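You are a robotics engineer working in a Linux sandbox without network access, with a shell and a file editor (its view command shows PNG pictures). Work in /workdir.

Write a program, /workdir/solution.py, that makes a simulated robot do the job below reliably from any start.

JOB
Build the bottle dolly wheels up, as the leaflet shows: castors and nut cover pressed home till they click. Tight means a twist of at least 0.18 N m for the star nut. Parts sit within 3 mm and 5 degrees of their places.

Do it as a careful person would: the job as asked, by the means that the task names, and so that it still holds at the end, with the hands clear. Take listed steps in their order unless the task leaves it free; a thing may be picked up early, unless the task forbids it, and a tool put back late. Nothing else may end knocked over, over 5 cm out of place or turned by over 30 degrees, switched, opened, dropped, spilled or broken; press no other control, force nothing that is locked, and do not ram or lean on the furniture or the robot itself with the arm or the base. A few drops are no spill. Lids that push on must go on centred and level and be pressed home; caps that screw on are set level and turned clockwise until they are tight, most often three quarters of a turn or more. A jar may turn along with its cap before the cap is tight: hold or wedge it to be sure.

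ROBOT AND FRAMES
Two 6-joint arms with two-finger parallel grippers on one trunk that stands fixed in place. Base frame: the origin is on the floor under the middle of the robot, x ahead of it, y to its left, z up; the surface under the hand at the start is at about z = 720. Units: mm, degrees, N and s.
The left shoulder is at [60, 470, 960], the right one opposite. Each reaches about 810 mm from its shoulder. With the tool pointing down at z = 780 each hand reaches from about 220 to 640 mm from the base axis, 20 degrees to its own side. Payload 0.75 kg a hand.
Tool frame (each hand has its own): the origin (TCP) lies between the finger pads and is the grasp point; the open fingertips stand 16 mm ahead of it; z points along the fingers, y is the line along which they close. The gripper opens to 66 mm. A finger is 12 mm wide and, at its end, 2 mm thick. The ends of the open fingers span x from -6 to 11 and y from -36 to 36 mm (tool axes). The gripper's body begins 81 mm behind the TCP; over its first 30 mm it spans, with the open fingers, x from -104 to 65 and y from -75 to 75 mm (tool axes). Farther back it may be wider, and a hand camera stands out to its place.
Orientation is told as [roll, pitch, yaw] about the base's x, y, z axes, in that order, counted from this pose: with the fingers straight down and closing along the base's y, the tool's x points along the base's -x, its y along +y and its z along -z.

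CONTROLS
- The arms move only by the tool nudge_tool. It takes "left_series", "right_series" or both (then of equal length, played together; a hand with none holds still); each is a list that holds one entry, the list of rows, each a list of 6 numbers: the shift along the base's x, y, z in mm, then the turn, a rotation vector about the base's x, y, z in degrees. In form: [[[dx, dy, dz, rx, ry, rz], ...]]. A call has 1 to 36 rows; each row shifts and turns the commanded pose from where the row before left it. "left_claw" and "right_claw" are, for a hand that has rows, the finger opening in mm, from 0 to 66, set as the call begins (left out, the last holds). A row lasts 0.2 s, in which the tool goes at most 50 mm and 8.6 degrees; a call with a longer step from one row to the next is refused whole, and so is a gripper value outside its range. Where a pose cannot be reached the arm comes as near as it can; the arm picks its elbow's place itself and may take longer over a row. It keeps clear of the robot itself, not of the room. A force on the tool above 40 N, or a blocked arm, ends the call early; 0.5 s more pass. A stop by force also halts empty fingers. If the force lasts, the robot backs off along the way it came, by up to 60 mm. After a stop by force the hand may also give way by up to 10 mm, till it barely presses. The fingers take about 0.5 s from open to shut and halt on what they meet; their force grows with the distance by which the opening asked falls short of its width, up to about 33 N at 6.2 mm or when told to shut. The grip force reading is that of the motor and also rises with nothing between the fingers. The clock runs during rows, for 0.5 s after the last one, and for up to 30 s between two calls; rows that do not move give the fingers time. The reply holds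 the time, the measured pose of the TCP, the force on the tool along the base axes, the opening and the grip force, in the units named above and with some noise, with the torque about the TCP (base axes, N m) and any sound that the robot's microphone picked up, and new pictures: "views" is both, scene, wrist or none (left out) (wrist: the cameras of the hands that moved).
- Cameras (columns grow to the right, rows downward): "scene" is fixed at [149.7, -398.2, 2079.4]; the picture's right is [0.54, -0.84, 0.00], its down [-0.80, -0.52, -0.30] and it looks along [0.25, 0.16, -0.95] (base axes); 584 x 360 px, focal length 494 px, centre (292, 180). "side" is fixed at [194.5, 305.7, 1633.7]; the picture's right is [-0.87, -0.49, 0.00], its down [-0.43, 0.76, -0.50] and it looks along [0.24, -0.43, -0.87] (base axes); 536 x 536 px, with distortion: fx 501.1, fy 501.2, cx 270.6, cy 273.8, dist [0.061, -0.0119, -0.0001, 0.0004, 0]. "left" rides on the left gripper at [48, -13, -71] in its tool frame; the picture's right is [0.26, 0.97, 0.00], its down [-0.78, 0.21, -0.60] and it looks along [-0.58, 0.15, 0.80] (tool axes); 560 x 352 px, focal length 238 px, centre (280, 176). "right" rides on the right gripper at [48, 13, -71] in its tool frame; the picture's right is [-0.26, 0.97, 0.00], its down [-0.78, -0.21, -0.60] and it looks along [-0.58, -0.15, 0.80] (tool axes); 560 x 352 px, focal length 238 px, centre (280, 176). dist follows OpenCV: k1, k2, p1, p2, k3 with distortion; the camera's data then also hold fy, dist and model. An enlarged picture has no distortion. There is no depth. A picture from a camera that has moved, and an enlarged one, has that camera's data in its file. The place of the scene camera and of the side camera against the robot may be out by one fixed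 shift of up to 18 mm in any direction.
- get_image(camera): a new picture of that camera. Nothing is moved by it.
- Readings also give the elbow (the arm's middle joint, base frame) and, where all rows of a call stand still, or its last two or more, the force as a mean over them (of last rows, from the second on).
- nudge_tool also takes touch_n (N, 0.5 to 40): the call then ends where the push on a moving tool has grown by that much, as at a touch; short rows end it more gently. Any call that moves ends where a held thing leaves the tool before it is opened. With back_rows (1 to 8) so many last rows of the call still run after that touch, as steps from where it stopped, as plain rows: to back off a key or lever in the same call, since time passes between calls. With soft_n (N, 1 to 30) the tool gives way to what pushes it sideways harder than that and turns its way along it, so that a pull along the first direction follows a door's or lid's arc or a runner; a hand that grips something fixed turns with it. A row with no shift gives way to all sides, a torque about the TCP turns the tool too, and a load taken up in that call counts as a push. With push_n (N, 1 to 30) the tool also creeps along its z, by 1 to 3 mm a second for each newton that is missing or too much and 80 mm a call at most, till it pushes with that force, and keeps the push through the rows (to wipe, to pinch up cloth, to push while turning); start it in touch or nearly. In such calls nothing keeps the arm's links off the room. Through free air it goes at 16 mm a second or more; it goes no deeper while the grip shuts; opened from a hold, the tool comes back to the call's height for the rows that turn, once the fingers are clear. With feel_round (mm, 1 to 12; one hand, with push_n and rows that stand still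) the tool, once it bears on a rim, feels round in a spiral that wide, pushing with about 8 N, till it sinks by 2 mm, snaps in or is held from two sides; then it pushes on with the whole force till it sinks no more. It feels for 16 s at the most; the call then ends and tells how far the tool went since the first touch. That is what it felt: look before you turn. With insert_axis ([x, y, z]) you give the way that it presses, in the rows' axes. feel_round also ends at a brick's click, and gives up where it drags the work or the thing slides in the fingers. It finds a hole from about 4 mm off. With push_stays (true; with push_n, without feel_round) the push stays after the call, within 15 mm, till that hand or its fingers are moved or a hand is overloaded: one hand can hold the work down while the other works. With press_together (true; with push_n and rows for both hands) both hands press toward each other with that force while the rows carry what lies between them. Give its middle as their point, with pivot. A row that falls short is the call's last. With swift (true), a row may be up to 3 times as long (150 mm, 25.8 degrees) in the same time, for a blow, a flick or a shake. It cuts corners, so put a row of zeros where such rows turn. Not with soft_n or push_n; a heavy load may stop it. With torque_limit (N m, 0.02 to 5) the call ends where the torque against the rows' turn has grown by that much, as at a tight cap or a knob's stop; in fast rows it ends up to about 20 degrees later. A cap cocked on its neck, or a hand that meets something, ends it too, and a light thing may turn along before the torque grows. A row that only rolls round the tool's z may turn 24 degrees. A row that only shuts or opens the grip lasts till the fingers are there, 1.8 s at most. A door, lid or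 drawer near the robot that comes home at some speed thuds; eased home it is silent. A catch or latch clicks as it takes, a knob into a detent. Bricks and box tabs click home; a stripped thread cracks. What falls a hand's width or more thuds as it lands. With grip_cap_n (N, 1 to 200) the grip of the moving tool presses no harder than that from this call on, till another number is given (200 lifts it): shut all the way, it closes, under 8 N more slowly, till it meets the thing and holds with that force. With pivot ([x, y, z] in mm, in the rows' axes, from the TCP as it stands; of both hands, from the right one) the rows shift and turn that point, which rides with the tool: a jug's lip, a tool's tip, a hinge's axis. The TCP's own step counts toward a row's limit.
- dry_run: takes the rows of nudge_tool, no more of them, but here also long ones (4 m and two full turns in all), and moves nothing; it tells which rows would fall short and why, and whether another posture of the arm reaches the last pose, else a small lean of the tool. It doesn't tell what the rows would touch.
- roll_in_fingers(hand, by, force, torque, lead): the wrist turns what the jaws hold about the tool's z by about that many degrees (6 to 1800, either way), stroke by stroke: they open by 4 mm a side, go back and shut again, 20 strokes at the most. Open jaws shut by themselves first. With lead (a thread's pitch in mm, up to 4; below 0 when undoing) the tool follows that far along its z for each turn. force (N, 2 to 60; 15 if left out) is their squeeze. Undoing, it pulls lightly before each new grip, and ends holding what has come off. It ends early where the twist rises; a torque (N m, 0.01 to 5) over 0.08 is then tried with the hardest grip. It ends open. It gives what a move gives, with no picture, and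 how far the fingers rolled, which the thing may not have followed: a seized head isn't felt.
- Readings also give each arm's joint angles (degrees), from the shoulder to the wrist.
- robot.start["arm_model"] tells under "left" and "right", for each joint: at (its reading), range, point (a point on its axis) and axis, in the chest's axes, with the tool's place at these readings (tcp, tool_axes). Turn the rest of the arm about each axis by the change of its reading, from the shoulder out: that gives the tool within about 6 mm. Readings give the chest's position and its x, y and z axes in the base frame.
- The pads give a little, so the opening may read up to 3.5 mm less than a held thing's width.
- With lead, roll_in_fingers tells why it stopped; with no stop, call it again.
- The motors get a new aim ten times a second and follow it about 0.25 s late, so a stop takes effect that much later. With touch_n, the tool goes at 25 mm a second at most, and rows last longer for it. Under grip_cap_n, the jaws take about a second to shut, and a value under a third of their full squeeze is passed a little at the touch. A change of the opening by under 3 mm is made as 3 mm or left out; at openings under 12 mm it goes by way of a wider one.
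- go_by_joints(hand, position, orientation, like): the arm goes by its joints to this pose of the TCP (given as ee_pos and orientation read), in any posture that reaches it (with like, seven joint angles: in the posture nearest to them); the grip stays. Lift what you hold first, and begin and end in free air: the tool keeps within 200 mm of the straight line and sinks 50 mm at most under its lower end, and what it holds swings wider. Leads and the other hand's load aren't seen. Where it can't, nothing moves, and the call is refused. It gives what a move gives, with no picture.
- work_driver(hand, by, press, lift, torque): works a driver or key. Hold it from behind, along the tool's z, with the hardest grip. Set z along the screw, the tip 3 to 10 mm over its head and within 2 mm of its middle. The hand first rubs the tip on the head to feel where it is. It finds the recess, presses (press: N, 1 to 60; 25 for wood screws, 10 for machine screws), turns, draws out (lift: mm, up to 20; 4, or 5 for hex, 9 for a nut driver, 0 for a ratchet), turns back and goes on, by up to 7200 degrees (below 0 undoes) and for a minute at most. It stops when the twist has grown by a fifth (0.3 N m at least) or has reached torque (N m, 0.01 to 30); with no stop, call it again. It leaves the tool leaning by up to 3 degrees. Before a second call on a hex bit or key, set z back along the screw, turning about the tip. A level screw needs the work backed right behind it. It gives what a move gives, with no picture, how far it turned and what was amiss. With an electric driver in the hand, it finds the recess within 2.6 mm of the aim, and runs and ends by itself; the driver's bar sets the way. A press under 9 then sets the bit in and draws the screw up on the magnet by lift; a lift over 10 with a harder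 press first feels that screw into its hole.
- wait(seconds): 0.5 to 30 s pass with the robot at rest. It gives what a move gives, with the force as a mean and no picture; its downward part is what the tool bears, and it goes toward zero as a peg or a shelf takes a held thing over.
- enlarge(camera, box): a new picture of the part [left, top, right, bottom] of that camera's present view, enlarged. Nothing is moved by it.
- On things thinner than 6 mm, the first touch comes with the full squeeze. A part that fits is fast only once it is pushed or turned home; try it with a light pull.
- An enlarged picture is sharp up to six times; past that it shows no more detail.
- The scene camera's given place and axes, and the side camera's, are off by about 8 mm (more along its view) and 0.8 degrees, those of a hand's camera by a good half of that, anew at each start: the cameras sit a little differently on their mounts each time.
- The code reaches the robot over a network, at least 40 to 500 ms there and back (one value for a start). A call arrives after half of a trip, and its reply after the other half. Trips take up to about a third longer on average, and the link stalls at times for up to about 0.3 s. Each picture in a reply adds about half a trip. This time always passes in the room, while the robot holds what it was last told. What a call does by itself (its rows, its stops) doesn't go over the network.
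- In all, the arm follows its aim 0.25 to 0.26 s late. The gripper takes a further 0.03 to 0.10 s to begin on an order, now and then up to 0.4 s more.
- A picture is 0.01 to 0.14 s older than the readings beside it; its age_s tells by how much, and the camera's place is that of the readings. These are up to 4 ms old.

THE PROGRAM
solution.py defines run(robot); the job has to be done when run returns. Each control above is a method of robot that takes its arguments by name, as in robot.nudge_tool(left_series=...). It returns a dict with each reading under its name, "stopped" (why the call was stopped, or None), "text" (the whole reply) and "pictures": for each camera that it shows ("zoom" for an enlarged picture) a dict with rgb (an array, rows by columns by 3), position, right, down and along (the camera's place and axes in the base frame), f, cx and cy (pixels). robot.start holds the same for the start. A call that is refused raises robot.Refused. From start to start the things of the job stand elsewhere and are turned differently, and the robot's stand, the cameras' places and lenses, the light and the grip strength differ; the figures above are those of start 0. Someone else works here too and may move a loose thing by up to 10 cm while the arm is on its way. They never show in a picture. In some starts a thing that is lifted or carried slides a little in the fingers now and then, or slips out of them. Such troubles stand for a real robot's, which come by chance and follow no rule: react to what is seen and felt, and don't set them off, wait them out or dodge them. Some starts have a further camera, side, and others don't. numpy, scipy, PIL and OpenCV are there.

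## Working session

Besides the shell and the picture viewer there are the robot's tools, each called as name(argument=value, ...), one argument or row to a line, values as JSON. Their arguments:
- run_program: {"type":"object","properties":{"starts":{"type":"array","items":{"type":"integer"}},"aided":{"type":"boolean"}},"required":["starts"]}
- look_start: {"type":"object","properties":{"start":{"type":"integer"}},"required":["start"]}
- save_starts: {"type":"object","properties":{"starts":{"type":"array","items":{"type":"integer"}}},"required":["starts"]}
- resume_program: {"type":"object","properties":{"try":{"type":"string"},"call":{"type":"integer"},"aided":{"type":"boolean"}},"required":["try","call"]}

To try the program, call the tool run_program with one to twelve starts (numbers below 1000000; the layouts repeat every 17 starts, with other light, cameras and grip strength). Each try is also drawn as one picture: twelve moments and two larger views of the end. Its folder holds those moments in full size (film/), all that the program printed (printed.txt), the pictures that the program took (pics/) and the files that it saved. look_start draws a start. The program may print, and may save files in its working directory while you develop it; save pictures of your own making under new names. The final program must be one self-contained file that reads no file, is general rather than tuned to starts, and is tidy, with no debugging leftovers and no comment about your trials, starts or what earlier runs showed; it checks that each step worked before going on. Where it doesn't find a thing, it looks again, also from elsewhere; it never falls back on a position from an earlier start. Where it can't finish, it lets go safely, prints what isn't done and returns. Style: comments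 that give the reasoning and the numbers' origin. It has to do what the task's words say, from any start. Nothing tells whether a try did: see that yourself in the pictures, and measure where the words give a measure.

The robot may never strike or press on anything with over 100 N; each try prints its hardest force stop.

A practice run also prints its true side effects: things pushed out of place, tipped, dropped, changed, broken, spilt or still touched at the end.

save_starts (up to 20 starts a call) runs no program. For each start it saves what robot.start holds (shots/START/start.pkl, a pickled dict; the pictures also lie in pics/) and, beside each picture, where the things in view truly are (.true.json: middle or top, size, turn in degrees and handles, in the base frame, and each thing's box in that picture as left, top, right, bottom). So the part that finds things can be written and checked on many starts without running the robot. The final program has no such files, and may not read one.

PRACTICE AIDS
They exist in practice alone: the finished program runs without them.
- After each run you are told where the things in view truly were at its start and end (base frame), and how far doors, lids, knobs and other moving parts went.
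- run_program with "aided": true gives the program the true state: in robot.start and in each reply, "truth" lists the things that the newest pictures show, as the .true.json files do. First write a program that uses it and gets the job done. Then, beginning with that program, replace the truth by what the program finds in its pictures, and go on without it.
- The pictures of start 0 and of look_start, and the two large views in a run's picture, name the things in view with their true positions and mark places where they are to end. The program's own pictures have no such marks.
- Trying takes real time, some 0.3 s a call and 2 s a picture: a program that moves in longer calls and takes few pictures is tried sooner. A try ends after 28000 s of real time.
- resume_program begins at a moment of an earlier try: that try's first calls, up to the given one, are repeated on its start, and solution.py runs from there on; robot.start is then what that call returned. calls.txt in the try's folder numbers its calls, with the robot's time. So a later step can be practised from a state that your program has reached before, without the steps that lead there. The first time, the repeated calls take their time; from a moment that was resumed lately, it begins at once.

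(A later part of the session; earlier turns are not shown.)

```bash
cd /workdir; cat src/k_job.py
```

```text
# ---------------------------------------------------------------------------------------------
# The job, in the leaflet's order. Each step starts from whatever state it finds, so that it can
# simply be called again after a setback.
# ---------------------------------------------------------------------------------------------

PARTS = {ARM: 5, PLATE: 1, NUT: 1, COVER: 1, CASTOR: 5}
PITCH = 2.5  # of the stud's thread, as measured
TIGHT = 0.27  # N m: half as much again as the task asks, for the error of the reading


class Job(Builder):
    def __init__(self, robot):
        super().__init__(robot)
        # An arm enters between the hub's wedges, whose tops are 21.4 above the slot's floor; it may
        # hang 2.5 lower than it seems. The nut sinks by only 1.5 before its thread holds it up, so it
        # has to be well centred instead.
        self.seats = [Seat(ARM, self.hub, pose(axes=rz(72 * k)) @ pose([ARM_RADIUS, 0, 0]), 24, 16.5,
                           point=(-46.2, 0, 5.2), give=0.7) for k in range(5)]
        self.seats += [Seat(PLATE, self.hub, pose(DECK * UP), 24, 19.8),
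                       Seat(NUT, self.hub, pose((DECK + 15) * UP), 9, 10, slack=1.7)]
        self.vacated = []  # places in the tray that arms have left

    def free(self, kind):
        return [seat for seat in self.seats if seat.kind is kind and not seat.part]

    def take_stock(self):
        """Finds the castor tray with its parts, and the arm tray. The arms wait for the left hand."""
        self.search(RACK, 1, [(430, -380, 170)])
        self.search(TRAY, 1, [(430, 230, 170)])
        rack = self.all(RACK)[0]
        for kind in (PLATE, NUT, COVER):
            self.search(kind, 1, [(*rack.centre[:2], 140)])
        # Fallen castors have rolled round the block.
        self.search(CASTOR, 5, [(*place(rack.pose, (x, y, 0))[:2], 115) for x in (160, -60) for y in (110, -110)])
        # The leaflet stands behind the castor tray and whatever lies beyond it.
        far = max(place(inv(rack.pose) @ t.pose, t.shape.hull)[:, 0].max() for t in [rack] + self.all(CASTOR))
        self.wall, self.floor = rack.pose @ pose([far + 12, 60, 0]), TABLE

    def find_again(self, thing):
        """Finds a thing that was dropped or moved. Someone else moves a thing by 10 cm at the most."""
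        near = [(*thing.centre[:2], 130)]
        if thing is self.dolly:
            others = [t for t in self.things if t is not thing]
            self.things = list(others)
            try:
                self.search(thing.kind, 1, near)
                thing.pose = thing.kind.nearest_twin(self.things[-1].pose, thing.pose)
            finally:
                self.things = others + [thing]
            return
        hand = min((h for h in (self.left, self.right) if not h.load), key=lambda h: np.linalg.norm(h.tool[:3, 3] - thing.centre))
        for seat in self.free(thing.kind):  # it may have fallen onto its seat
            if np.linalg.norm(self.misfit(thing, seat)[:2]) < 12:
                thing.pose = self.target(seat, thing.pose)
                thing.stray = True
                if self.inspect(hand, thing, thorough=True):
                    return
        if thing in self.things:
            self.things.remove(thing)
        known = self.all(thing.kind)
        self.search(thing.kind, PARTS[thing.kind] - len(self.mounted(thing.kind)), near)
        for found in self.all(thing.kind):
            found.stray |= found not in known

    def site_hub(self, turn=None):
        """Moves the bare hub to the best spot, with this turn or with any."""
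        hand, hub, spot = self.right, self.dolly, self.best_spot()
        if turn is None and not hand.load and np.linalg.norm(spot - hub.pose[:3, 3]) < 12:
            return
        turns = range(-60, 61, 15) if turn is None else wrap(turn, 72) + np.array([0, -72, 72])
        self.move(hand, [hub], BY_STUD, [pose(spot, rz(heading(hub.pose[:3, 0]) + t)) for t in turns])
        if not self.inspect(hand, hub):
            raise Lost(hub)

    def bearing(self, hand, seat):
        """How far round the dolly a seat is from facing a hand's shoulder."""
        centre = self.dolly.pose[:3, 3]
        return wrap(heading(self.target(seat)[:3, 3] - centre) - heading(SHOULDERS[hand.side] - centre))

    def effort(self, hand, seat, grips, frame):
        """How strained a hand is at a seat when the dolly has the pose frame: with its load, or
        else with the best of these grips."""
        tools, costs = (inv(hand.hold)[None], 0) if hand.load else (grips.tools, grips.costs)
        turns = (0,) if seat.kind.repeats == 1 else np.arange(0, 360, 30)
        ends = frame @ seat.bearer.pose @ seat.at @ pose(axes=rz(turns))[:, None] @ tools
        # It is cramped by the robot's deck on the one side, and by the leaflet on the other.
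        leaflet = (inv(self.wall @ pose(axes=ry(WALL_LEAN))) @ ends)[..., 0, :] @ np.c_[PALM.hull, [1] * len(PALM.hull)].T
        cramped = (np.maximum(260 - ends[..., 0, 3], 0) + 2 * np.maximum(leaflet.max(-1) + 15, 0)) / 8
        return np.min(hand.strain(ends) + hand.strain(shifted(ends, 50 * UP)) + cramped + costs)

    def swing_dolly(self, turn):
        """Slides the dolly to its best spot and turns it by up to this much. It is taken by an arm
        or, if none is in reach, by the stud, which may slip in the fingers."""
        dolly = self.dolly
        by_arm = Grips(30, 44, [(arm.pose @ tool, cost) for arm in self.mounted(ARM)
                                for tool, cost in zip(BY_WAIST.tools, BY_WAIST.costs)])
        for grips, most in [(by_arm, 108), (by_arm, 72), (BY_STUD, 108), (by_arm, 36)]:
            if grips is BY_STUD and self.mounted(PLATE):
                continue
            goal = pose(self.best_spot(), rz(np.clip(turn, -most, most)) @ dolly.pose[:3, :3])
            choices = [(self.choose(hand, dolly, grips, [goal]), hand) for hand in (self.left, self.right) if not hand.load]
            for _, hand in sorted((c for c in choices if c[0]), key=lambda c: c[0][0]):
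                self.park(self.other(hand))
                self.grasp(hand, [dolly], grips, [goal])
                hand.load = None
                self.slide(hand, goal, 2 if grips is BY_STUD else -2)
                self.let_go(hand)
                if not self.inspect(hand, dolly):
                    raise Lost(dolly)
                return
        raise Setback('the dolly cannot be turned')

    def offer(self, hand, kind, grips):
        """The free seat that a hand can best fill; the dolly is moved if there is none."""
        seats = self.free(kind)
        for seat in seats:
            if any(self.engaged(thing, seat) for thing in self.all(kind)):
                return seat
        for _ in range(5):
            efforts = [self.effort(hand, seat, grips, self.dolly.pose) for seat in seats]
            spot, axes = self.best_spot(), self.dolly.pose[:3, :3]
            least, turn = min((abs(turn) / 150 + self.effort(hand, seat, grips, pose(spot, rz(turn) @ axes)), turn)
                              for turn in range(-180, 180, 6) for seat in seats)
            if min(efforts) < max(1.4, least + 0.5):
                return seats[np.argmin(efforts + np.abs([self.bearing(hand, seat) for seat in seats]) / 1000)]
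            if self.mounted(ARM):
                self.swing_dolly(turn)
            else:
                self.site_hub(turn)
        raise Setback(f'no seat for the {kind.name} is in reach')

    def fetch(self, hand, seat, grips, things=None):
        """Gets a part for a seat into the fingers. One that is part way onto its seat is taken
        where it is."""
        if not hand.load:
            self.park(self.other(hand))
            things = [t for t in self.all(seat.kind) if self.engaged(t, seat)] or things or self.all(seat.kind)
            turns = (0,) if seat.kind.repeats == 1 else range(0, 360, 30)
            self.grasp(hand, things, grips, [self.target(seat) @ pose(axes=rz(turn)) for turn in turns])
            if not self.engaged(hand.load, seat):
                self.vacated += [hand.load.pose] * (seat.kind is ARM)
                self.lift(hand)

    def bring_nearer(self, hand):
        """Moves an arm that is too far off for a proper grip to a place that another has left."""
        places = [where for where in self.vacated if self.vacant(ARM.shape, where, hand.load)]
        if not places:
            raise Setback('no arm is in reach')
        self.move(hand, self.all(ARM), ANYHOW, places[:2])

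    def lay_arm(self):
        """Lays an arm on its peg, and with it turns the hub so that the next slot is in reach."""
        hand = self.left
        if hand.load and hand.grips is ANYHOW:
            self.bring_nearer(hand)
        seat = self.offer(hand, ARM, BY_SIDES)
        try:
            self.fetch(hand, seat, BY_SIDES)
        except NoGrip:
            self.bring_nearer(hand)
            self.fetch(hand, seat, BY_SIDES)
        arm, seat = hand.load, self.offer(hand, ARM, BY_SIDES)
        self.insert(hand, seat, self.target(seat), short=1.5)
        self.lower(hand, seat)
        turns = [self.bearing(hand, other) for other in self.free(ARM) if other is not seat]
        turn = min(turns, key=abs) if turns else 0
        spot, grip = self.best_spot(), inv(self.dolly.pose) @ hand.tool
        goals = [pose(spot, rz(np.clip(turn, -rest, rest) - turn) @ self.dolly.pose[:3, :3]) for rest in range(36, 110, 6)]
        for goal in [goal for goal in goals if hand.strain(goal @ grip) < 1.5][:1]:
            self.slide(hand, goal)
        self.let_go(hand)
        self.confirm(hand, arm, seat)
        self.seats.append(Seat(CASTOR, seat.part, pose([SOCKET_X, 0, DECK - STEM]), STEM + 2, STEM - 4.5, 3))

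    def lay_plate(self):
        hand = self.right
        seat = self.offer(hand, PLATE, BY_BOSS)
        self.fetch(hand, seat, BY_BOSS)
        plate = hand.load
        self.insert(hand, seat, self.handiest(hand, seat))
        self.lower(hand, seat)
        self.let_go(hand)
        self.confirm(hand, plate, seat)

    def twist(self, hand, seat, span, push):
        """Turns the held nut clockwise by up to span, and returns whether it got tight. The hand
        bears down, so that friction holds the dolly; that gives some 0.5 N m before the dolly turns
        along, and so spares the thread. A nut that runs free reads up to 0.15 N m, the wrist's friction."""
        axis, tool, angle, torques = self.target(seat)[:3, 3], hand.tool, 0, [0.15]
        while angle < span:
            excess = torques[-1] - min(np.median(torques), 0.2)
            angles = np.linspace(angle, min(angle + (12 if excess > 0.12 else 40), span), 6)
            path = [shifted(turned(tool, -a * UP, axis), -PITCH * a / 360 * UP) for a in angles]
            hand.check(hand.press(path, push + 8 * (excess > 0.12), pace=20))
            angle, torques = angles[-1], torques + [hand.moment[2]]
            if max(min(torques[-2:]), torques[-1] - 0.2) - min(np.median(torques), 0.2) > TIGHT:
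                return True
        return False

    def screw_nut(self):
        hand, (nut,) = self.right, self.all(NUT)
        seat = self.offer(hand, NUT, UPRIGHT)
        if not self.engaged(nut, seat):
            # A nut that lay near the robot is held aslant. Its thread is only started that way.
            self.fetch(hand, seat, BY_FLANGE)
            self.insert(hand, seat, self.handiest(hand, seat, -140))
            self.twist(hand, seat, 60, 9)
        for _ in range(7):  # it takes three turns, and the wrist makes nearly one at a time
            if hand.load:
                self.let_go(hand, 25)
            rolls = hand.joints(nut.pose @ UPRIGHT.tools)[:, 5]
            wound_back = UPRIGHT.only(zip(UPRIGHT.tools, np.abs(rolls + 155) / 20))
            self.grasp(hand, [nut], wound_back)
            self.measure_hold(hand)
            if not self.sight(hand, seat) or np.linalg.norm(self.misfit(nut, seat)[:2]) > 4:
                raise Setback('the star nut is not on the stud')
            if self.twist(hand, seat, 160 - hand.q[5], 16):
                self.let_go(hand)
                self.confirm(hand, nut, seat)
                self.seats.append(Seat(COVER, seat.part, pose(14.5 * UP), 6.5, 4.3, slack=2.5))
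                return
        raise Setback('the star nut does not get tight')

    def snap_in(self, hand, seat):
        """Puts the load on its seat and presses it home: in the fingers or, if it slides in them, from
        above. The click tells that it is home."""
        part, tips = hand.load, ON_TOP[seat.kind]
        self.insert(hand, seat, self.handiest(hand, seat))
        self.bear_on(hand, seat, inv(hand.hold))
        if not hand.clicked:
            hand.relax()
            self.measure_hold(hand)
            if not self.sight(hand, seat) or np.linalg.norm(self.misfit(part, seat)[:2]) > 5:
                self.lift(hand, 25)
                raise Setback(f'the {part.kind.name} has missed its seat')
            self.let_go(hand)
            part.pose = shifted(self.target(seat, part.pose), seat.entered / 2 * UP)
            if not self.inspect(hand, part) or not self.sight(hand, seat):
                raise Lost(part)
            choice = self.engaged(part, seat) and self.choose(hand, part, tips)
            if choice:
                self.reach_for(hand, part, tips, choice[1])
                hand.shift(-TIP_GAP * UP, pace=2.5)
                self.bear_on(hand, seat, backed(choice[1], -TIP_GAP))
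        if hand.clicked:
            self.count_in(part, seat, self.target(seat, part.pose))
        self.let_go(hand)
        if not seat.part:
            raise Setback(f'the {part.kind.name} does not click')

    def fit_cover(self):
        hand = self.right
        seat = self.offer(hand, COVER, UPRIGHT)
        try:
            self.fetch(hand, seat, BY_RIM)
        except NoGrip:
            self.drag(hand, *self.all(COVER), BY_RIM)
            self.fetch(hand, seat, BY_RIM)
        self.snap_in(hand, seat)

    def clearings(self, castor):
        """Poses for a castor in the open: on the block or in the other half of its tray, whichever is
        handier. It can rest on an ear, on its back, or on its wheel and stem; the two nearest of these
        attitudes are offered."""
        spots = np.vstack([box((-50, -75, -100), (-45, 0, 45), (TRAY_FLOOR,)), box((72,), (-45, 0, 45), (24,))])
        costs, spots = np.abs(spots[:, 1]) / 5, place(self.all(RACK)[0].pose, spots)
        costs += np.abs(spots[:, 0] - 390) / 2
        for other in self.all(CASTOR):
            costs += (other is not castor) * 3 * np.maximum(95 - np.linalg.norm(spots - other.centre, axis=1), 0)
        spot = spots[np.argmin(costs)]
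        rests = sorted((rx(90), rx(-90), ry(-94), ry(65)), key=lambda rest: -rest[2] @ castor.pose[2, :3])
        return [pose(spot - [*(axes @ castor.shape.centre)[:2], (castor.shape.hull @ axes[2]).min()], axes)
                for axes in yawed(30, rests[:2])]

    def next_castor(self):
        """The castor that is the least trouble, the hand that picks it up, and its grips. One that
        lies is taken by its stem and passed to the other hand; if its stem is hard to get at, it is
        first moved into the open."""
        options = []
        for hand, castor in itertools.product((self.left, self.right), self.all(CASTOR)):
            begun = [seat for seat in self.free(CASTOR) if self.engaged(castor, seat)]
            for grips, trouble in [(BY_EARS, 0), (BY_STEM, 6)] + [(grips, 11) for grips in ROUGH]:
                if trouble - 100 * len(begun) < min((option[0] for option in options), default=np.inf):
                    choice = self.choose(hand, castor, grips, self.clearings(castor) if grips in ROUGH else None)
                    if choice:
                        options.append((choice[0] + trouble - 100 * len(begun), castor, hand, grips))
        if not options:
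            raise NoGrip('no castor can be gripped as it lies')
        return min(options, key=lambda option: option[0])[1:]

    def fit_castor(self):
        holder = next((hand for hand in (self.left, self.right) if hand.load), None)
        castor, hand, grips = (holder.load, holder, holder.grips) if holder else self.next_castor()
        if grips in ROUGH:
            self.move(hand, [castor], grips, self.clearings(castor))
            grips = BY_STEM
        fitter = hand if grips is BY_EARS else self.other(hand)
        seat = self.offer(fitter, CASTOR, self.usable(hand, castor, grips) if grips is BY_EARS and not holder else BY_EARS)
        if grips is BY_STEM:
            if not hand.load:
                self.park(fitter)
                self.grasp(hand, [castor], BY_STEM)
                self.lift(hand)
            self.hand_over(hand, BY_EARS, self.target(seat))
        self.fetch(fitter, seat, BY_EARS, [castor])
        self.snap_in(fitter, self.offer(fitter, CASTOR, BY_EARS))

    def handiest(self, hand, seat, roll=0):
        """A seat's pose; for a round part, turned so that the wrist is nearest to a roll."""
        targets = self.target(seat) @ pose(axes=rz((0,) if seat.kind.repeats == 1 else np.arange(0, 360, 5)))
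        tools = targets @ inv(hand.hold)
        return targets[np.argmin(hand.strain(tools) + np.abs(hand.joints(tools)[:, 5] - roll) / 100)]

    def persist(self, step, *arguments):
        """Tries a step till it works, finding again whatever gets lost on the way. A load with which
        it has failed twice is put down, to be taken afresh."""
        lost, failures = [], 0
        for attempts_left in range(9, -1, -1):
            try:
                while lost:
                    self.find_again(lost[-1])
                    lost.pop()
                if failures == 2:
                    failures = 0
                    self.withdraw(self.left if self.left.load else self.right)
                return step(*arguments)
            except (Setback, self.robot.Refused) as setback:
                if not attempts_left:
                    raise
                if not isinstance(setback, Lost):
                    failures = failures + 1 if self.left.load or self.right.load else 0
                elif setback.thing not in lost:
                    lost.append(setback.thing)

    def add(self, kind, count):
        """Fits one more part of a kind, unless so many are on already."""
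        steps = {ARM: self.lay_arm, PLATE: self.lay_plate, NUT: self.screw_nut, COVER: self.fit_cover,
                 CASTOR: self.fit_castor}
        if len(self.mounted(kind)) < count:
            steps[kind]()

    def work(self):
        self.persist(self.calibrate, self.right)
        self.persist(self.take_stock)
        self.persist(self.site_hub)
        self.persist(self.calibrate, self.left)
        self.persist(self.search, ARM, 5, [(*self.all(TRAY)[0].centre[:2], 140)])
        for kind, count in PARTS.items():
            for k in range(count):
                self.persist(self.add, kind, k + 1)

    def withdraw(self, hand):
        """Leaves a load on its seat or in a tray, and takes the hand out of the way."""
        thing = hand.load
        if thing and any(self.engaged(thing, seat) for seat in self.free(thing.kind)):
            self.let_go(hand)
        elif thing:
            trays = [] if thing is self.dolly else self.all(TRAY) + self.all(RACK)
            spots = [place(tray.pose, box((-90, -45), (-45, 0, 45), (TRAY_FLOOR,))) for tray in trays]
            spots = np.vstack(spots + [[*thing.source[:2, 3], place(thing.source, thing.shape.hull)[:, 2].min()]])
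            turns = yawed(30, [rot(swing(hand.tool[:3, 2], -UP)) @ thing.pose[:3, :3]]) + [thing.source[:3, :3]]
            targets = [pose(spot - [0, 0, (thing.shape.hull @ axes[2]).min()], axes) for spot in spots for axes in turns]
            self.put_down(hand, [where for where in targets if self.vacant(thing.shape, where, thing)])
        self.park(hand)


def run(robot):
    job = Job(robot)
    try:
        job.work()
    except (Setback, robot.Refused) as setback:
        print('Cannot finish:', setback)
    for hand in (job.left, job.right):
        try:
            job.withdraw(hand)
        except (Setback, robot.Refused) as setback:
            print(f'The {hand.side} hand stays where it is:', setback)
    missing = [f'{count - len(job.mounted(kind))} x {kind.name}' for kind, count in PARTS.items()
               if len(job.mounted(kind)) < count]
    print('Not fitted: ' + ', '.join(missing) if missing else 'The dolly is built.')
```

```bash
cd /workdir; cat dev/hooks.py dev/off.py dev/build.py dev/lg.sh dev/sub.py dev/fits.py; ls dev; ls runs/047_start97 | head -30; df -h /workdir | tail -1; du -sh runs shots
```

```text
# ======================= dev hooks =======================
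import pickle,time,os,sys
np.set_printoptions(linewidth=200,suppress=True,precision=2)
_LOG=open('dev.log','w'); _S=dict(n=0,t=0,pic=0,truth=None,keep=[])
def L(*a): print('[%d %.0f]'%(_S['n'],_S['t']),*a,file=_LOG,flush=True)
_print=print
def P(*a): _print(*a); L(*a)
class Spy:
    def __init__(s,robot): s._r=robot; s.start=robot.start; s.Refused=robot.Refused
    def __getattr__(s,name):
        f=getattr(s._r,name)
        def g(**kw):
            r=f(**kw); _S['n']+=1; _S['t']=r.get('t',_S['t']); _S['last']=r
            _S['z']=_S.get('z',0)+(name=='enlarge')
            for l in r.get('text','').split('\n'):
                if name not in('enlarge','get_image') and not l.startswith(('left','right','t:','chest')) and l.strip(): L('TEXT',l[:200])
            if name not in('enlarge','get_image'):
                side='left' if 'left_series' in kw or kw.get('hand')=='left' else 'right'
                extra={k:v for k,v in kw.items() if not k.endswith('series')}
                rows=np.array(kw.get(side+'_series',[[[0]*6]])[0])
                L('  ',name[:5],side[0],len(rows),rows.sum(0).round(1),extra or '','->',r.get(side+'_ee_pos'),'F',r.get(side+'_wrist_force'),'M',r.get(side+'_moment'),'w',r.get(side+'_grip_width'),r.get('stopped') or '')
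            return r
        return g
def draw(pic,shape,T,col=(255,0,0),im=None):
    if im is None: im=pic.rgb.copy()
    i=shape.visible_edges(place(inv(T),pic.pose[:3,3])); Q=place(T,shape.points[i])
    for u,ok in zip(pic.project(Q),pic.shows(Q)):
        if abs(u).max()<5000 and ok: cv2.circle(im,tuple(np.round(u*16).astype(int)),9,col,-1,cv2.LINE_AA,4)
    return im
def shot(pic,shape,s,tag):
    os.makedirs('fits',exist_ok=True); _S['pic']+=1
    im=draw(pic,shape,s.pose); txt='%d %s e%.2f w%.2f c%.2f s%.2f'%(_S['n'],tag,s.edges,s.weakest,s.colour,s.seen)
    cv2.putText(im,txt,(4,22),0,0.75,(0,0,0),4);cv2.putText(im,txt,(4,22),0,0.75,(255,255,0),2)
    cv2.imwrite('fits/%03d_%s.jpg'%(_S['pic'],tag.replace(' ','_')),im[...,::-1])
    L('fit#%d'%_S['pic'],tag,'e%.2f w%.2f c%.2f s%.2f'%(s.edges,s.weakest,s.colour,s.seen),place(s.pose,shape.centre).round(1),'yaw %.1f tilt %.1f'%(heading(s.pose[:3,0]),angle_between(s.pose[:3,2],UP)),'px/mm %.1f'%pic.scale(place(s.pose,shape.centre)))
KINDS={k.name:k for k in list(globals().values()) if isinstance(k,Kind)}
def _name(shape): return next((k.name.split()[-1] for k in KINDS.values() if k.shape is shape),'dolly')
_ex=Lookout.examine
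def _examine(self,picture,shape,*a,**k):
    s=_ex(self,picture,shape,*a,**k); shot(picture,shape,s,_name(shape)); return s
Lookout.examine=_examine
_pi=Picture.__init__
def _pinit(self,data,camera,blockers=()):
    _pi(self,data,camera,blockers); self.call=_S['n']
    with open('cams.pkl','ab') as f: pickle.dump((_S['n'],_S.get('z',0),camera,[(FINGERS.index(s),w) for s,w in blockers if s in FINGERS]),f)
Picture.__init__=_pinit
_ca=Calibration.add
def _cadd(self,*a):
    _ca(self,*a)
    if len(self.reads)>=9: L('cal',self.guess,'sd',np.sqrt(np.diag(self.covariance)),'misfit %.2f'%self.misfit)
Calibration.add=_cadd
class _Pk(pickle.Pickler):
    def persistent_id(s,o):
        if isinstance(o,Spy): return 'robot'
        if isinstance(o,Kind) and o.name in KINDS: return 'K'+o.name
        if isinstance(o,Shape): return next(('S'+k.name for k in KINDS.values() if k.shape is o),None)
        if isinstance(o,type) and o.__name__ in globals() and globals()[o.__name__] is o and o.__module__==Spy.__module__: return 'C'+o.__name__
def checkpoint(job,tag):
    with open('ck_%d.pkl'%_S['n'],'wb') as f: _Pk(f).dump((job,{k:_S[k] for k in('n','t','pic')}))
    L('CHECKPOINT',tag,_S['n'])
def restore(robot,path):
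    class U(pickle.Unpickler):
        def persistent_load(s,i): return robot if i=='robot' else KINDS[i[1:]] if i[0]=='K' else KINDS[i[1:]].shape if i[0]=='S' else globals()[i[1:]]
    job,st=U(open(path,'rb')).load(); _S.update(st)
    if not hasattr(job,'lens'): job.lens=dict(robot.start['pictures']['scene']) if 'scene' in robot.start.get('pictures',{}) else pickle.load(open('/workdir/shots/%s/start.pkl'%path.split('start')[1].split('/')[0],'rb'))['pictures']['scene']
    for t in job.things+job.members: t.__dict__.setdefault('failed',[]); t.__dict__.setdefault('stray',False)
    for s in job.seats: s.__dict__.setdefault('give',0.7*(s.kind is ARM))
    for h in(job.left,job.right):
        h.calibrated=True
        if h.side+'_ee_pos' in robot.start: h.take(robot.start)
    return job
def truth(robot):
    return robot.get_image(camera='scene').get('truth') or []
_tk=Builder.track
def _track(self,hand,seat):
    global fit
    f=fit
    got=[]
    def g(view,shape,*a,**k):
        s=f(view,shape,*a,**k); got.append((view,shape,s)); return s
    fit=g
    try: r=_tk(self,hand,seat)
    finally: fit=f
    for k,(view,shape,s) in enumerate(got):
        if s is r or k==len(got)-1 and shape is not got[0][1]: shot(view,shape,s,'t_'+_name(shape)+('%d'%len(got) if len(got)>2 and s is r else ''))
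    if hand.load and hand.load.kind is seat.kind: L('mis',self.misfit(hand.load,seat))
    return r
Builder.track=_track
def tr(robot,*names):
    for t in truth(robot):
        if any(n in t['name'] for n in names): L('TRUE',*[v for k,v in t.items() if k not in('box','size')])
_se=Builder.seated
def _seated(self,thing,seat):
    r=_se(self,thing,seat); L('SEATED',thing.kind.name,r,offset(thing.pose,self.target(seat,thing.pose),thing.shape.centre)); return r
Builder.seated=_seated
_en=Builder.enter
def _enter(self,hand,seat,target,aside):
    l=self.lift; got=[]
    def lf(*a): got.append(self.misfit(hand.load,seat)); l(*a)
    self.lift=lf
    try: r=_en(self,hand,seat,target,aside)
    finally: del self.lift
    L('ENTER',seat.kind.name,aside,r,got[0] if got else self.misfit(hand.load,seat)); return r
Builder.enter=_enter
_si=Setback.__init__
def _sinit(self,*a): _si(self,*a); L('SETBACK',*a)
Setback.__init__=_sinit
def trace(cls,*names):
    for n in names:
        def w(f,n=n):
            def g(self,*a,**k):
                L('>',n,*[x.side if isinstance(x,Hand) else x.name if isinstance(x,Kind) else x.kind.name for x in a if isinstance(x,(Hand,Thing,Seat,Kind))]); r=f(self,*a,**k)
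                if isinstance(r,(bool,np.bool_)): L('<',n,r)
                return r
            return g
        setattr(cls,n,w(getattr(cls,n)))
trace(Job,'grasp','take_aim','slide','let_go','put_down','confirm','find_again','swing_dolly','bring_nearer','hand_over','bear_on','move','drag','search','withdraw')
_st=Hand.line_up
def _settle(self,tool,way,d,point=(0,0,0),*a,**k):
    r=_st(self,tool,way,d,point,*a,**k); L('lined up',offset(tool,self.tool,np.array(point,float)),'step',r); return r
Hand.line_up=_settle
_sh=Hand.shift
def _shift(self,*a,**k):
    t=self.tool; r=_sh(self,*a,**k); L('shifted',offset(self.tool,t,np.zeros(3))); return r
Hand.shift=_shift
_pe=Job.persist
def _persist(self,f,*a):
    t0=time.time(); c0=time.process_time(); n=_S['n']; _pe(self,f,*a)
    if _S['n']>n:
        name=f.__name__+' '+' '.join(x.side if isinstance(x,Hand) else x.name if isinstance(x,Kind) else str(x)[:3] for x in a)
        L('STEP',name,'%.0fs cpu %.0fs'%(time.time()-t0,time.process_time()-c0)); checkpoint(self,name)
Job.persist=_persist
def step(b,f,*a): b.persist(f,*a)
_run=run
def guarded(f,*a):
    import traceback
    try: return f(*a)
    except Exception as e:
        L('CRASH',traceback.format_exc()); _print('CRASH',repr(e)[:200],traceback.format_exc().strip().split('\n')[-3][:150])
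def run(robot): guarded(_run,Spy(robot)); L('END cpu %.0f'%time.process_time())
import os,sys,glob,json
_cwd=os.getcwd(); os.chdir('/tmp')
exec(''.join(open(f).read() for f in sorted(glob.glob('/workdir/src/*.py')))+open('/workdir/dev/hooks.py').read())
os.chdir(_cwd)
def rundir(r): return sorted(glob.glob('/workdir/runs/%s*'%r))[-1]
def zoomdata(r,n):
    d=json.load(open(rundir(r)+'/pics/%03d_zoom.json'%n)); d['rgb']=cv2.imread(rundir(r)+'/pics/%03d_zoom.png'%n)[...,::-1].copy(); return d
def loadck(r,n):
    class U(pickle.Unpickler):
        def persistent_load(s,i): return None if i=='robot' else KINDS[i[1:]] if i[0]=='K' else KINDS[i[1:]].shape if i[0]=='S' else globals()[i[1:]]
    return U(open(rundir(r)+'/ck_%d.pkl'%n,'rb')).load()[0]
def sheet(ims,cols,fn='/workdir/view/a.png',sc=1):
    if sc!=1: ims=[cv2.resize(i,None,fx=sc,fy=sc,interpolation=cv2.INTER_AREA if sc<1 else cv2.INTER_CUBIC) for i in ims]
    H=max(i.shape[0] for i in ims); W=max(i.shape[1] for i in ims)
    M=np.zeros(((len(ims)+cols-1)//cols*H,cols*W,3),np.uint8)
    for k,im in enumerate(ims): M[k//cols*H:k//cols*H+im.shape[0],k%cols*W:k%cols*W+im.shape[1]]=im
    cv2.imwrite(fn,M[...,::-1])
def cams(r):
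    out={}
    with open(rundir(r)+'/cams.pkl','rb') as f:
        while True:
            try: n,z,c,fi=pickle.load(f); out[n]=(z,c,fi)
            except EOFError: return out
def pic_of(r,n):
    C=cams(r); z,c,fi=C[n]; z-=min(v[0] for v in C.values())-1; F=sorted(glob.glob(rundir(r)+'/pics/*_zoom.json'),key=lambda f:int(os.path.basename(f).split('_')[0]))
    f=F[len(F)-len(C)+z-1]
    return Picture(zoomdata(r,int(os.path.basename(f).split('_')[0])),c,[(FINGERS[k],w) for k,w in fi])
def wire(pic,shape,T,im,col=(0,255,0)):
    for u in pic.project(place(T,shape.points[shape.visible_edges(place(inv(T),pic.pose[:3,3]))])):
        if abs(u).max()<5000: cv2.circle(im,tuple(np.round(u*16).astype(int)),12,col,-1,cv2.LINE_AA,4)
    return im
import sys,glob
src=''.join(open(f).read() for f in sorted(glob.glob('/workdir/src/*.py')))
for f in sys.argv[1:]: src+=open(f if '/' in f else f'/workdir/dev/{f}.py').read()
open('/workdir/solution.py','w').write(src); compile(src,'solution.py','exec'); print(src.count('\n'),'lines')
#!/bin/bash
# lg.sh RUNPREFIX FROM TO [exclude-regex]
d=$(ls -d /workdir/runs/$1* | tail -1)
awk -F'[][ ]' -v a=${2:-0} -v b=${3:-99999} '$2>=a && $2<=b' $d/dev.log | sed 's/  */ /g; s/ px\/mm.*//; s/^\[\([0-9]*\) [0-9]*\]/\1/; s/nudge \(. [0-9]*\) \[[^]]*\]/\1/' | grep -Ev "${4:-shifted|t_hub|^[0-9]* . 7 }" | cut -c1-${W:-130}
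def sub(f,a,b,n=1):
    f='/workdir/src/'+[x for x in __import__('os').listdir('/workdir/src') if x.startswith(f)][0] if '/' not in f else f
    s=open(f).read(); assert s.count(a)==n,(f,a,s.count(a)); open(f,'w').write(s.replace(a,b))
def between(f,a,b,new):
    f='/workdir/src/'+[x for x in __import__('os').listdir('/workdir/src') if x.startswith(f)][0] if '/' not in f else f
    s=open(f).read(); i=s.index(a); j=s.index(b,i) if b else len(s); open(f,'w').write(s[:i]+new+s[j:])
import sys,glob,cv2,numpy as np
run=sorted(glob.glob('/workdir/runs/%s*'%sys.argv[1]))[-1]; F=sorted(glob.glob(run+'/fits/*.jpg'))
want=eval(sys.argv[2]) if len(sys.argv)>2 else None
F=[f for f in F if want is None or (want in f if isinstance(want,str) else int(f.split('/')[-1].split('_')[0]) in want)]
cols=int(sys.argv[3]) if len(sys.argv)>3 else 6; W=min(1700//cols,840); H=W*352//560
M=np.zeros(((len(F)+cols-1)//cols*H,cols*W,3),np.uint8)
for k,f in enumerate(F): M[k//cols*H:k//cols*H+H,k%cols*W:k%cols*W+W]=cv2.resize(cv2.imread(f),(W,H),interpolation=cv2.INTER_AREA if W<560 else cv2.INTER_CUBIC)
cv2.imwrite('/workdir/view/a.png',M); print(run,len(F))
base0.py
build.py
castorobs.pkl
ds1.py
ds2.py
ex1.py
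fit0.py
fits.py
hd1.py
hd2.py
hd3.py
hd4.py
hd5.py
hd6.py
hd7.py
held.pkl
heldarm.pkl
hooks.py
hubobs.pkl
hubobs2.pkl
kin0.py
lg.sh
logmont.py
lu.py
lu2.py
m1.py
m10.py
m11.py
m2.py
m3.py
m4.py
m5.py
m6.py
m7.py
m8.py
m9.py
mock.py
mockall.sh
mont.py
off.py
plan.py
rl.py
rl2.py
sub.py
t1.py
t10.py
t11.py
t12.py
t13.py
t14.py
t15.py
t16.py
t17.py
t18.py
t19.py
t2.py
t20.py
t21.py
t22.py
t23.py
t24.py
t25.py
t26.py
t27.py
t28.py
t29.py
t3.py
t30.py
t4.py
t5.py
t6.py
t7.py
t9.py
v0.py
x_keep.py
calls.txt
cams.pkl
ck_101.pkl
ck_140.pkl
ck_174.pkl
ck_221.pkl
ck_27.pkl
ck_273.pkl
ck_356.pkl
ck_49.pkl
ck_610.pkl
ck_69.pkl
ck_729.pkl
ck_761.pkl
ck_790.pkl
ck_95.pkl
dev.log
film.png
fits
printed.txt
solution.py
/dev/vda        252G  4.5G   77G   6% /
2.8G	runs
145M	shots
```

```bash
cd /workdir; W=150 dev/lg.sh 047_start97 360 470 | head -150
```

```text
360 fit#182 tray e0.76 w0.60 c0.98 s0.23 [ 310.5 -392.7 735. ] yaw -0.3 tilt 0.1
361 r 10 {'right_claw': 56.0} -> [255.1, -338.5, 798.4] F [-2.8, -1.2, 2.3] M [-0.05, 0.01, -0.04] w 55.6 
362 fit#183 plate e0.79 w0.77 c0.97 s0.89 [ 239. -343.6 732.4] yaw 2.4 tilt 0.3
363 r 8 -> [242.6, -345.2, 762.2] F [1.7, -0.1, 1.3] M [-0.04, 0.04, 0.08] w 55.6 
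363 lined up [ -3.02 -2.52 -15.51 0.11 -0.38 -0.13] step [ -4.14 -2.56 -15.19]
364 r 3 -> [238.7, -347.9, 746.8] F [1.7, 0.7, 1.2] M [0.02, 0.09, 0.0] w 55.6 
365 r 1 {'right_claw': 0.0} -> [238.5, -348.0, 746.8] F [1.7, 0.2, 3.3] M [-0.06, -0.13, 0.06] w 36.8 
366 r 10 -> [259.5, -346.0, 786.5] F [-0.9, -0.1, -2.5] M [0.04, -0.06, -0.06] w 36.8 
367 fit#184 plate e0.83 w0.79 c0.94 s0.73 [ 259.5 -341.6 773.4] yaw 2.5 tilt 1.1
367 > take_aim right clamp plate
368 r 32 -> [309.4, -195.6, 822.2] F [0.7, 0.0, 1.2] M [-0.01, 0.05, 0.01] w 36.8 
369 fit#185 plate e0.70 w0.65 c0.98 s0.73 [ 307.3 -192. 809.7] yaw 25.1 tilt 0.4
370 fit#186 t_dolly e0.79 w0.78 c0.95 s0.29 [ 356.1 -103.4 746.8] yaw -135.8 tilt 0.1
370 mis [-57.32 -97.94 53.72 0.27 -0.41 0. ]
371 r 4 -> [367.1, -96.4, 816.4] F [-3.5, -6.6, 0.3] M [0.01, -0.03, 0.08] w 36.8 
372 r 8 -> [367.4, -97.1, 795.5] F [-1.9, -4.0, 1.1] M [0.04, -0.03, 0.04] w 36.8 
373 r 8 -> [367.1, -96.9, 796.8] F [0.7, -1.1, 1.0] M [-0.01, 0.02, 0.06] w 36.8 
374 r 8 -> [366.6, -97.2, 796.5] F [1.1, -0.5, 1.5] M [-0.06, 0.03, 0.02] w 36.8 
374 lined up [-0.71 -0.34 -5.14 -0.45 0.32 0.22] step [ 0.11 0.14 -5.11]
375 fit#188 plate e0.74 w0.71 c0.96 s0.73 [364.7 -94.5 784. ] yaw 23.5 tilt 0.3
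376 fit#189 t_dolly e0.82 w0.61 c0.99 s0.12 [ 356.7 -105. 746.3] yaw -135.4 tilt 0.1
376 mis [-0.41 1.24 28.53 0.41 0.11 0. ]
377 r 8 -> [366.9, -98.8, 795.0] F [-0.6, -0.3, 0.2] M [-0.06, 0.0, 0.1] w 36.8 
377 lined up [-0.44 -0.04 -3.97 -0.1 0.1 -0.2 ] step [ 0.08 0.11 -3.96]
378 fit#191 plate e0.76 w0.73 c0.97 s0.73 [364.8 -96. 783.1] yaw 24.6 tilt 0.1
379 fit#192 t_dolly e0.84 w0.73 c0.99 s0.12 [ 356.3 -104.8 746.7] yaw -135.3 tilt 0.1
379 mis [ 0.09 -0.53 27.29 0.02 -0. 0. ]
380 r 6 -> [366.7, -98.4, 791.8] F [-2.4, -1.9, 11.8] M [-0.03, 0.17, 0.02] w 36.8 
381 r 6 -> [366.5, -99.0, 800.7] F [2.8, 3.3, -3.6] M [0.05, 0.06, 0.03] w 36.8 
382 fit#194 plate e0.77 w0.75 c0.96 s0.73 [364.8 -96.3 788.7] yaw 24.7 tilt 0.2
382 ENTER clamp plate [-0.5 0. ] False [ 0.48 -0.12 24.49 0.1 -0.14 0. ]
383 r 8 -> [366.3, -98.8, 795.6] F [-0.1, -1.4, 0.7] M [-0.04, 0.02, 0.06] w 36.8 
383 lined up [-0.33 0.19 -4.26 -0.03 0.11 0.11] step [ 0.09 0.12 -4.26]
384 fit#195 plate e0.77 w0.73 c0.97 s0.73 [364.5 -96. 783.2] yaw 24.0 tilt 0.2
385 fit#196 t_dolly e0.84 w0.76 c0.99 s0.12 [ 356.4 -104.9 746.6] yaw -135.3 tilt 0.1
385 mis [-0.35 -0.39 27.52 -0.03 -0.13 0. ]
386 r 6 -> [366.2, -98.4, 791.7] F [-1.5, -1.8, 10.7] M [-0.04, 0.15, 0.04] w 36.8 
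387 r 6 -> [364.0, -99.6, 799.1] F [0.4, 0.7, -2.6] M [0.01, -0.04, 0.0] w 36.8 
388 fit#198 plate e0.77 w0.74 c0.96 s0.73 [362.1 -96.8 787.2] yaw 24.3 tilt 0.7
388 ENTER clamp plate [-0.5 0. ] False [-0.18 -0.01 24.42 0.05 -0.18 0. ]
389 r 8 -> [366.6, -97.6, 796.0] F [0.6, -0.1, 1.1] M [-0.05, 0.06, 0.05] w 36.8 
389 lined up [ 0.34 -0.01 -4.71 -0.19 0.15 0.05] step [ 0.1 0.13 -4.71]
390 fit#199 plate e0.77 w0.73 c0.96 s0.73 [365. -94.9 783.9] yaw 24.4 tilt 0.2
391 fit#200 t_dolly25 e0.69 w0.47 c0.93 s0.13 [ 354.5 -110.3 745.5] yaw -133.5 tilt 0.0
391 mis [ 2.25 5.71 29.19 0.06 -0.1 -0. ]
392 r 8 -> [363.8, -103.1, 792.9] F [-1.2, -1.6, 1.6] M [-0.07, 0.02, 0.03] w 36.8 
393 r 8 -> [365.6, -102.6, 795.5] F [-0.6, -0.3, 1.5] M [-0.06, 0.02, 0.03] w 36.8 
393 lined up [-0.7 -0.06 -5.31 0.12 -0.2 -0.1 ] step [ 0.11 0.14 -5.29]
394 fit#202 plate e0.74 w0.70 c0.97 s0.73 [364.2 -99.5 783.5] yaw 24.2 tilt 0.1
395 fit#203 t_dolly4 e0.74 w0.61 c0.92 s0.12 [ 354.5 -109.9 745.7] yaw -133.5 tilt 0.0
395 mis [ 1.51 0.73 28.72 -0.13 0.07 0. ]
396 r 6 -> [365.5, -103.0, 791.7] F [-2.1, -3.5, 14.7] M [-0.05, 0.16, 0.05] w 36.8 
397 r 6 -> [364.5, -103.8, 799.1] F [0.2, 1.2, -3.4] M [0.06, -0.06, 0.03] w 36.8 
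398 fit#205 plate e0.77 w0.75 c0.97 s0.73 [ 362.7 -101.4 787.2] yaw 24.1 tilt 1.1
398 ENTER clamp plate [1. 0.] False [ 1.18 0.03 25.31 -0.3 0.22 0. ]
399 r 8 -> [363.3, -105.1, 794.1] F [-0.7, -0.1, 0.8] M [-0.06, 0.06, 0.06] w 36.8 
400 r 8 -> [363.2, -104.9, 794.8] F [-0.4, 0.5, 1.1] M [-0.04, 0.01, 0.04] w 36.8 
400 lined up [-0.24 0.22 -4.38 0.07 0.01 -0.24] step [ 0.09 0.11 -4.37]
401 fit#206 plate e0.76 w0.72 c0.95 s0.73 [ 361.2 -101.8 782.7] yaw 24.5 tilt 0.1
402 fit#207 t_dolly25 e0.71 w0.57 c0.91 s0.13 [ 354.4 -109.6 745.6] yaw -133.6 tilt 0.0
402 mis [-1.36 -1.82 27.94 -0.05 -0.02 -0. ]
403 r 6 -> [362.7, -105.2, 791.9] F [-2.3, -3.6, 12.8] M [-0.03, 0.09, 0.05] w 36.8 
404 r 6 -> [361.8, -106.0, 800.0] F [1.5, 1.7, -4.1] M [0.04, 0.02, 0.05] w 36.8 
405 fit#209 plate e0.77 w0.75 c0.97 s0.73 [ 359.6 -103.3 788. ] yaw 24.6 tilt 0.5
405 ENTER clamp plate [-2. 0.] False [-1.47 -2.37 25.54 -0.15 0.04 0. ]
405 > take_aim right clamp plate
406 r 5 -> [320.7, -20.3, 819.6] F [-4.8, -10.0, 0.0] M [0.04, -0.05, 0.08] w 36.8 
407 fit#210 plate e0.74 w0.71 c0.99 s0.73 [318.4 -18.5 808.2] yaw 24.6 tilt 0.3
408 fit#211 t_dolly e0.70 w0.62 c0.96 s0.33 [ 353.9 -107. 746.4] yaw -134.8 tilt 0.1
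408 mis [-43.78 79.14 52.72 -0.38 0.02 0. ]
409 r 3 -> [360.7, -100.4, 810.4] F [4.0, 6.5, -2.6] M [-0.02, 0.02, -0.05] w 36.8 
410 r 8 -> [362.4, -99.6, 795.4] F [0.6, -0.7, 1.0] M [-0.02, 0.02, 0.07] w 36.8 
410 lined up [ 0.3 -0.26 -4.28 0.25 0.16 0.22] step [ 0.09 0.11 -4.27]
411 fit#213 plate e0.75 w0.72 c0.96 s0.73 [360.3 -97. 783.4] yaw 23.7 tilt 0.3
412 fit#214 t_dolly25 e0.72 w0.57 c0.91 s0.12 [ 354. -109.9 746.1] yaw -133.4 tilt 0.0
412 mis [-1.82 3.22 28.16 -0.24 -0.18 -0. ]
413 r 8 -> [362.7, -103.0, 795.1] F [0.1, -0.8, 0.7] M [-0.02, 0.06, 0.03] w 36.8 
413 lined up [-0.05 0.23 -4.28 -0.13 -0.18 0.11] step [ 0.09 0.11 -4.28]
414 fit#216 plate e0.75 w0.71 c0.97 s0.73 [ 360.6 -100. 782.6] yaw 24.2 tilt 0.2
415 fit#217 t_dolly25 e0.72 w0.57 c0.90 s0.12 [ 354.1 -110.3 745.5] yaw -133.4 tilt 0.0
415 mis [-1.7 0.64 28.01 0.16 0.2 -0. ]
416 r 6 -> [362.9, -102.6, 791.9] F [-2.8, -3.8, 11.8] M [-0.06, 0.08, 0.0] w 36.8 
417 r 6 -> [361.7, -104.5, 799.7] F [1.1, 0.4, -3.1] M [0.08, -0.02, 0.02] w 36.8 
418 fit#219 plate e0.77 w0.75 c0.96 s0.73 [ 359.7 -101.6 787.9] yaw 24.1 tilt 0.4
418 ENTER clamp plate [-0.5 1.2] False [-0.99 1.01 25.77 0.25 0.09 0. ]
419 r 8 -> [364.3, -104.4, 794.9] F [0.7, -0.4, 1.0] M [-0.05, 0.06, 0.07] w 36.8 
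419 lined up [ 0.17 -0.3 -4.7 -0.38 0.16 -0.36] step [ 0.09 0.12 -4.69]
420 fit#220 plate e0.77 w0.74 c0.97 s0.73 [ 362.2 -101.2 782.8] yaw 24.5 tilt 0.4
421 fit#221 t_dolly e0.75 w0.62 c0.91 s0.12 [ 354.3 -109.4 745.7] yaw -133.7 tilt 0.0
421 mis [-0.32 -1.46 27.92 0.41 -0.08 0. ]
422 r 6 -> [364.3, -104.2, 791.7] F [-2.6, -3.3, 13.4] M [-0.03, 0.1, 0.0] w 36.8 
423 r 6 -> [362.6, -105.6, 799.7] F [1.2, 0.8, -2.5] M [0.04, -0.05, -0.02] w 36.8 
424 fit#223 plate e0.77 w0.74 c0.96 s0.73 [ 360.7 -102.9 787.7] yaw 24.3 tilt 0.4
424 ENTER clamp plate [-0.5 -1.2] False [ 0.26 -1.38 25.23 0.45 -0.14 0. ]
425 r 8 -> [365.6, -101.6, 794.3] F [-0.8, -1.1, 0.3] M [-0.03, 0.06, 0.04] w 36.8 
425 lined up [ 0.18 0.98 -3.88 0.02 -0.18 0.04] step [ 0.08 0.1 -3.9 ]
426 fit#224 plate e0.75 w0.70 c0.97 s0.73 [363.6 -98.9 781.9] yaw 24.0 tilt 0.2
427 fit#225 t_dolly4 e0.75 w0.60 c0.92 s0.12 [ 354.3 -109.9 745.6] yaw -133.6 tilt 0.0
427 mis [ 1.04 1.46 27.19 -0.09 0.21 -0. ]
428 r 6 -> [365.8, -101.0, 791.9] F [-1.4, -2.4, 12.1] M [-0.05, 0.18, 0.02] w 36.8 
429 r 6 -> [364.3, -102.0, 799.7] F [2.1, 1.2, -3.8] M [0.03, -0.06, 0.04] w 36.8 
430 fit#227 plate e0.77 w0.75 c0.97 s0.73 [362.5 -99.3 787.7] yaw 24.4 tilt 0.5
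430 ENTER clamp plate [2.5 0. ] False [ 1.61 2.14 25.61 0.07 0.09 -0. ]
431 r 8 -> [361.7, -106.3, 793.8] F [-1.5, -0.1, 1.8] M [-0.05, 0.06, 0.06] w 36.8 
431 lined up [ 0.24 0.63 -3.37 0.44 0.14 0.09] step [ 0.07 0.09 -3.39]
432 fit#228 plate e0.77 w0.74 c0.96 s0.73 [ 359.4 -103.7 781.7] yaw 24.2 tilt 0.6
433 fit#229 t_dolly3 e0.66 w0.61 c0.98 s0.15 [ 356.3 -106.5 747.1] yaw -135.3 tilt 0.0
433 mis [-5.4 -6.61 25.6 -0.59 -0.12 0. ]
434 r 8 -> [363.8, -102.3, 796.0] F [-0.4, 0.3, 1.5] M [-0.02, 0.04, 0.01] w 36.8 
435 r 8 -> [363.6, -103.4, 794.7] F [-2.0, -1.7, 1.0] M [-0.05, 0.04, 0.02] w 36.8 
435 lined up [ 0.73 0.68 -2.9 -0.05 -0.22 -0.05] step [ 0.06 0.08 -2.93]
436 fit#231 plate e0.77 w0.73 c0.97 s0.73 [ 361.4 -100.5 782.8] yaw 24.3 tilt 0.1
437 fit#232 t_dolly3 e0.68 w0.60 c0.97 s0.15 [ 356.5 -106.5 746.8] yaw -135.4 tilt 0.0
437 mis [-3.47 -3.37 26.86 0. 0.18 -0. ]
438 r 8 -> [364.9, -102.3, 797.0] F [0.8, -0.1, 1.0] M [-0.05, 0.03, 0.03] w 36.8 
438 lined up [-0.48 -0.46 -5.5 -0.3 0.03 0.04] step [ 0.12 0.15 -5.47]
439 fit#234 plate e0.78 w0.76 c0.97 s0.73 [362.8 -99.5 784.8] yaw 24.0 tilt 0.3
440 fit#235 t_dolly25 e0.71 w0.57 c0.91 s0.12 [ 354.5 -109.9 745.5] yaw -133.6 tilt 0.1
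440 mis [ 0.08 0.86 30.22 0.25 -0. 0. ]
442 r 6 -> [363.5, -103.8, 799.8] F [1.6, 1.2, -1.6] M [0.06, 0.04, 0.02] w 36.8 
443 fit#237 plate e0.78 w0.75 c0.97 s0.73 [ 361.4 -101.1 788. ] yaw 24.0 tilt 0.4
443 ENTER clamp plate [-3.5 0. ] False [ 0.3 1.18 25.53 0.31 -0.03 0. ]
443 SETBACK the clamp plate would not go onto its seat
443 > take_aim right clamp plate
444 r 6 -> [303.7, -204.7, 817.9] F [2.2, 3.9, -2.6] M [-0.04, 0.02, -0.02] w 36.8 
445 fit#238 plate e0.77 w0.74 c0.99 s0.72 [ 301.1 -201.5 805.2] yaw 26.5 tilt 0.4
446 fit#239 t_dolly e0.81 w0.78 c0.93 s0.32 [ 354.5 -106.9 746.9] yaw -135.1 tilt 0.0
446 mis [ -61.67 -104.17 49.37 -0.34 0.05 0. ]
447 r 4 -> [361.8, -100.7, 815.1] F [-4.3, -5.6, 0.5] M [0.04, -0.07, 0.07] w 36.8 
448 r 8 -> [362.9, -101.0, 795.1] F [-1.1, -2.2, 1.3] M [-0.01, 0.06, 0.02] w 36.8 
449 r 8 -> [364.6, -100.3, 796.1] F [-1.3, -1.7, 1.1] M [-0.04, 0.03, 0.02] w 36.8 
449 lined up [-0.31 0.07 -4.47 0.33 0.13 0.27] step [ 0.09 0.12 -4.46]
450 fit#241 plate e0.78 w0.74 c0.97 s0.73 [362.9 -97.9 783.7] yaw 26.2 tilt 0.5
451 fit#242 t_dolly25 e0.70 w0.55 c0.91 s0.13 [ 355.7 -110. 745.2] yaw -134.0 tilt 0.0
451 mis [-0.98 2.46 29.37 -0.57 0.02 0. ]
452 r 8 -> [365.8, -102.8, 793.6] F [-0.1, -0.7, 1.0] M [-0.03, 0.05, 0.05] w 36.8 
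453 r 8 -> [364.9, -104.3, 794.2] F [-0.9, -1.5, 1.2] M [-0.04, 0.05, 0.04] w 36.8 
453 lined up [ 0.36 0.86 -4.11 0.07 0.07 -0.3 ] step [ 0.08 0.1 -4.14]
454 fit#244 plate e0.78 w0.73 c0.97 s0.73 [ 362.9 -101.6 782. ] yaw 26.8 tilt 0.1
455 fit#245 t_dolly5 e0.75 w0.61 c0.89 s0.13 [ 354.2 -109.4 746. ] yaw -133.5 tilt 0.0
455 mis [ 0.6 -1.85 26.85 -0.09 -0.02 -0. ]
456 r 8 -> [364.5, -102.5, 794.7] F [0.5, 0.1, 0.5] M [-0.07, 0.05, 0.03] w 36.8 
457 r 8 -> [363.7, -103.2, 795.6] F [-0.3, -0.2, 1.0] M [-0.08, 0.04, 0.05] w 36.8 
457 lined up [ 0. 0.25 -4.82 -0.18 -0.02 0.27] step [ 0.1 0.12 -4.82]
458 fit#247 plate e0.78 w0.74 c0.97 s0.73 [ 362. -100.4 783.3] yaw 26.5 tilt 0.2
459 fit#248 t_dolly25 e0.74 w0.58 c0.88 s0.12 [ 354.2 -109.9 745.9] yaw -133.4 tilt 0.0
459 mis [-0.34 -0.13 28.32 0.13 -0.12 0. ]
460 r 6 -> [363.8, -102.8, 791.9] F [-2.3, -4.7, 13.3] M [-0.05, 0.05, -0.01] w 36.8 
461 r 6 -> [362.9, -104.0, 799.9] F [1.6, 1.8, -2.5] M [0.04, 0.04, -0.01] w 36.8 
462 fit#250 plate e0.80 w0.77 c0.96 s0.72 [ 360.9 -101.5 788. ] yaw 25.9 tilt 0.3
```

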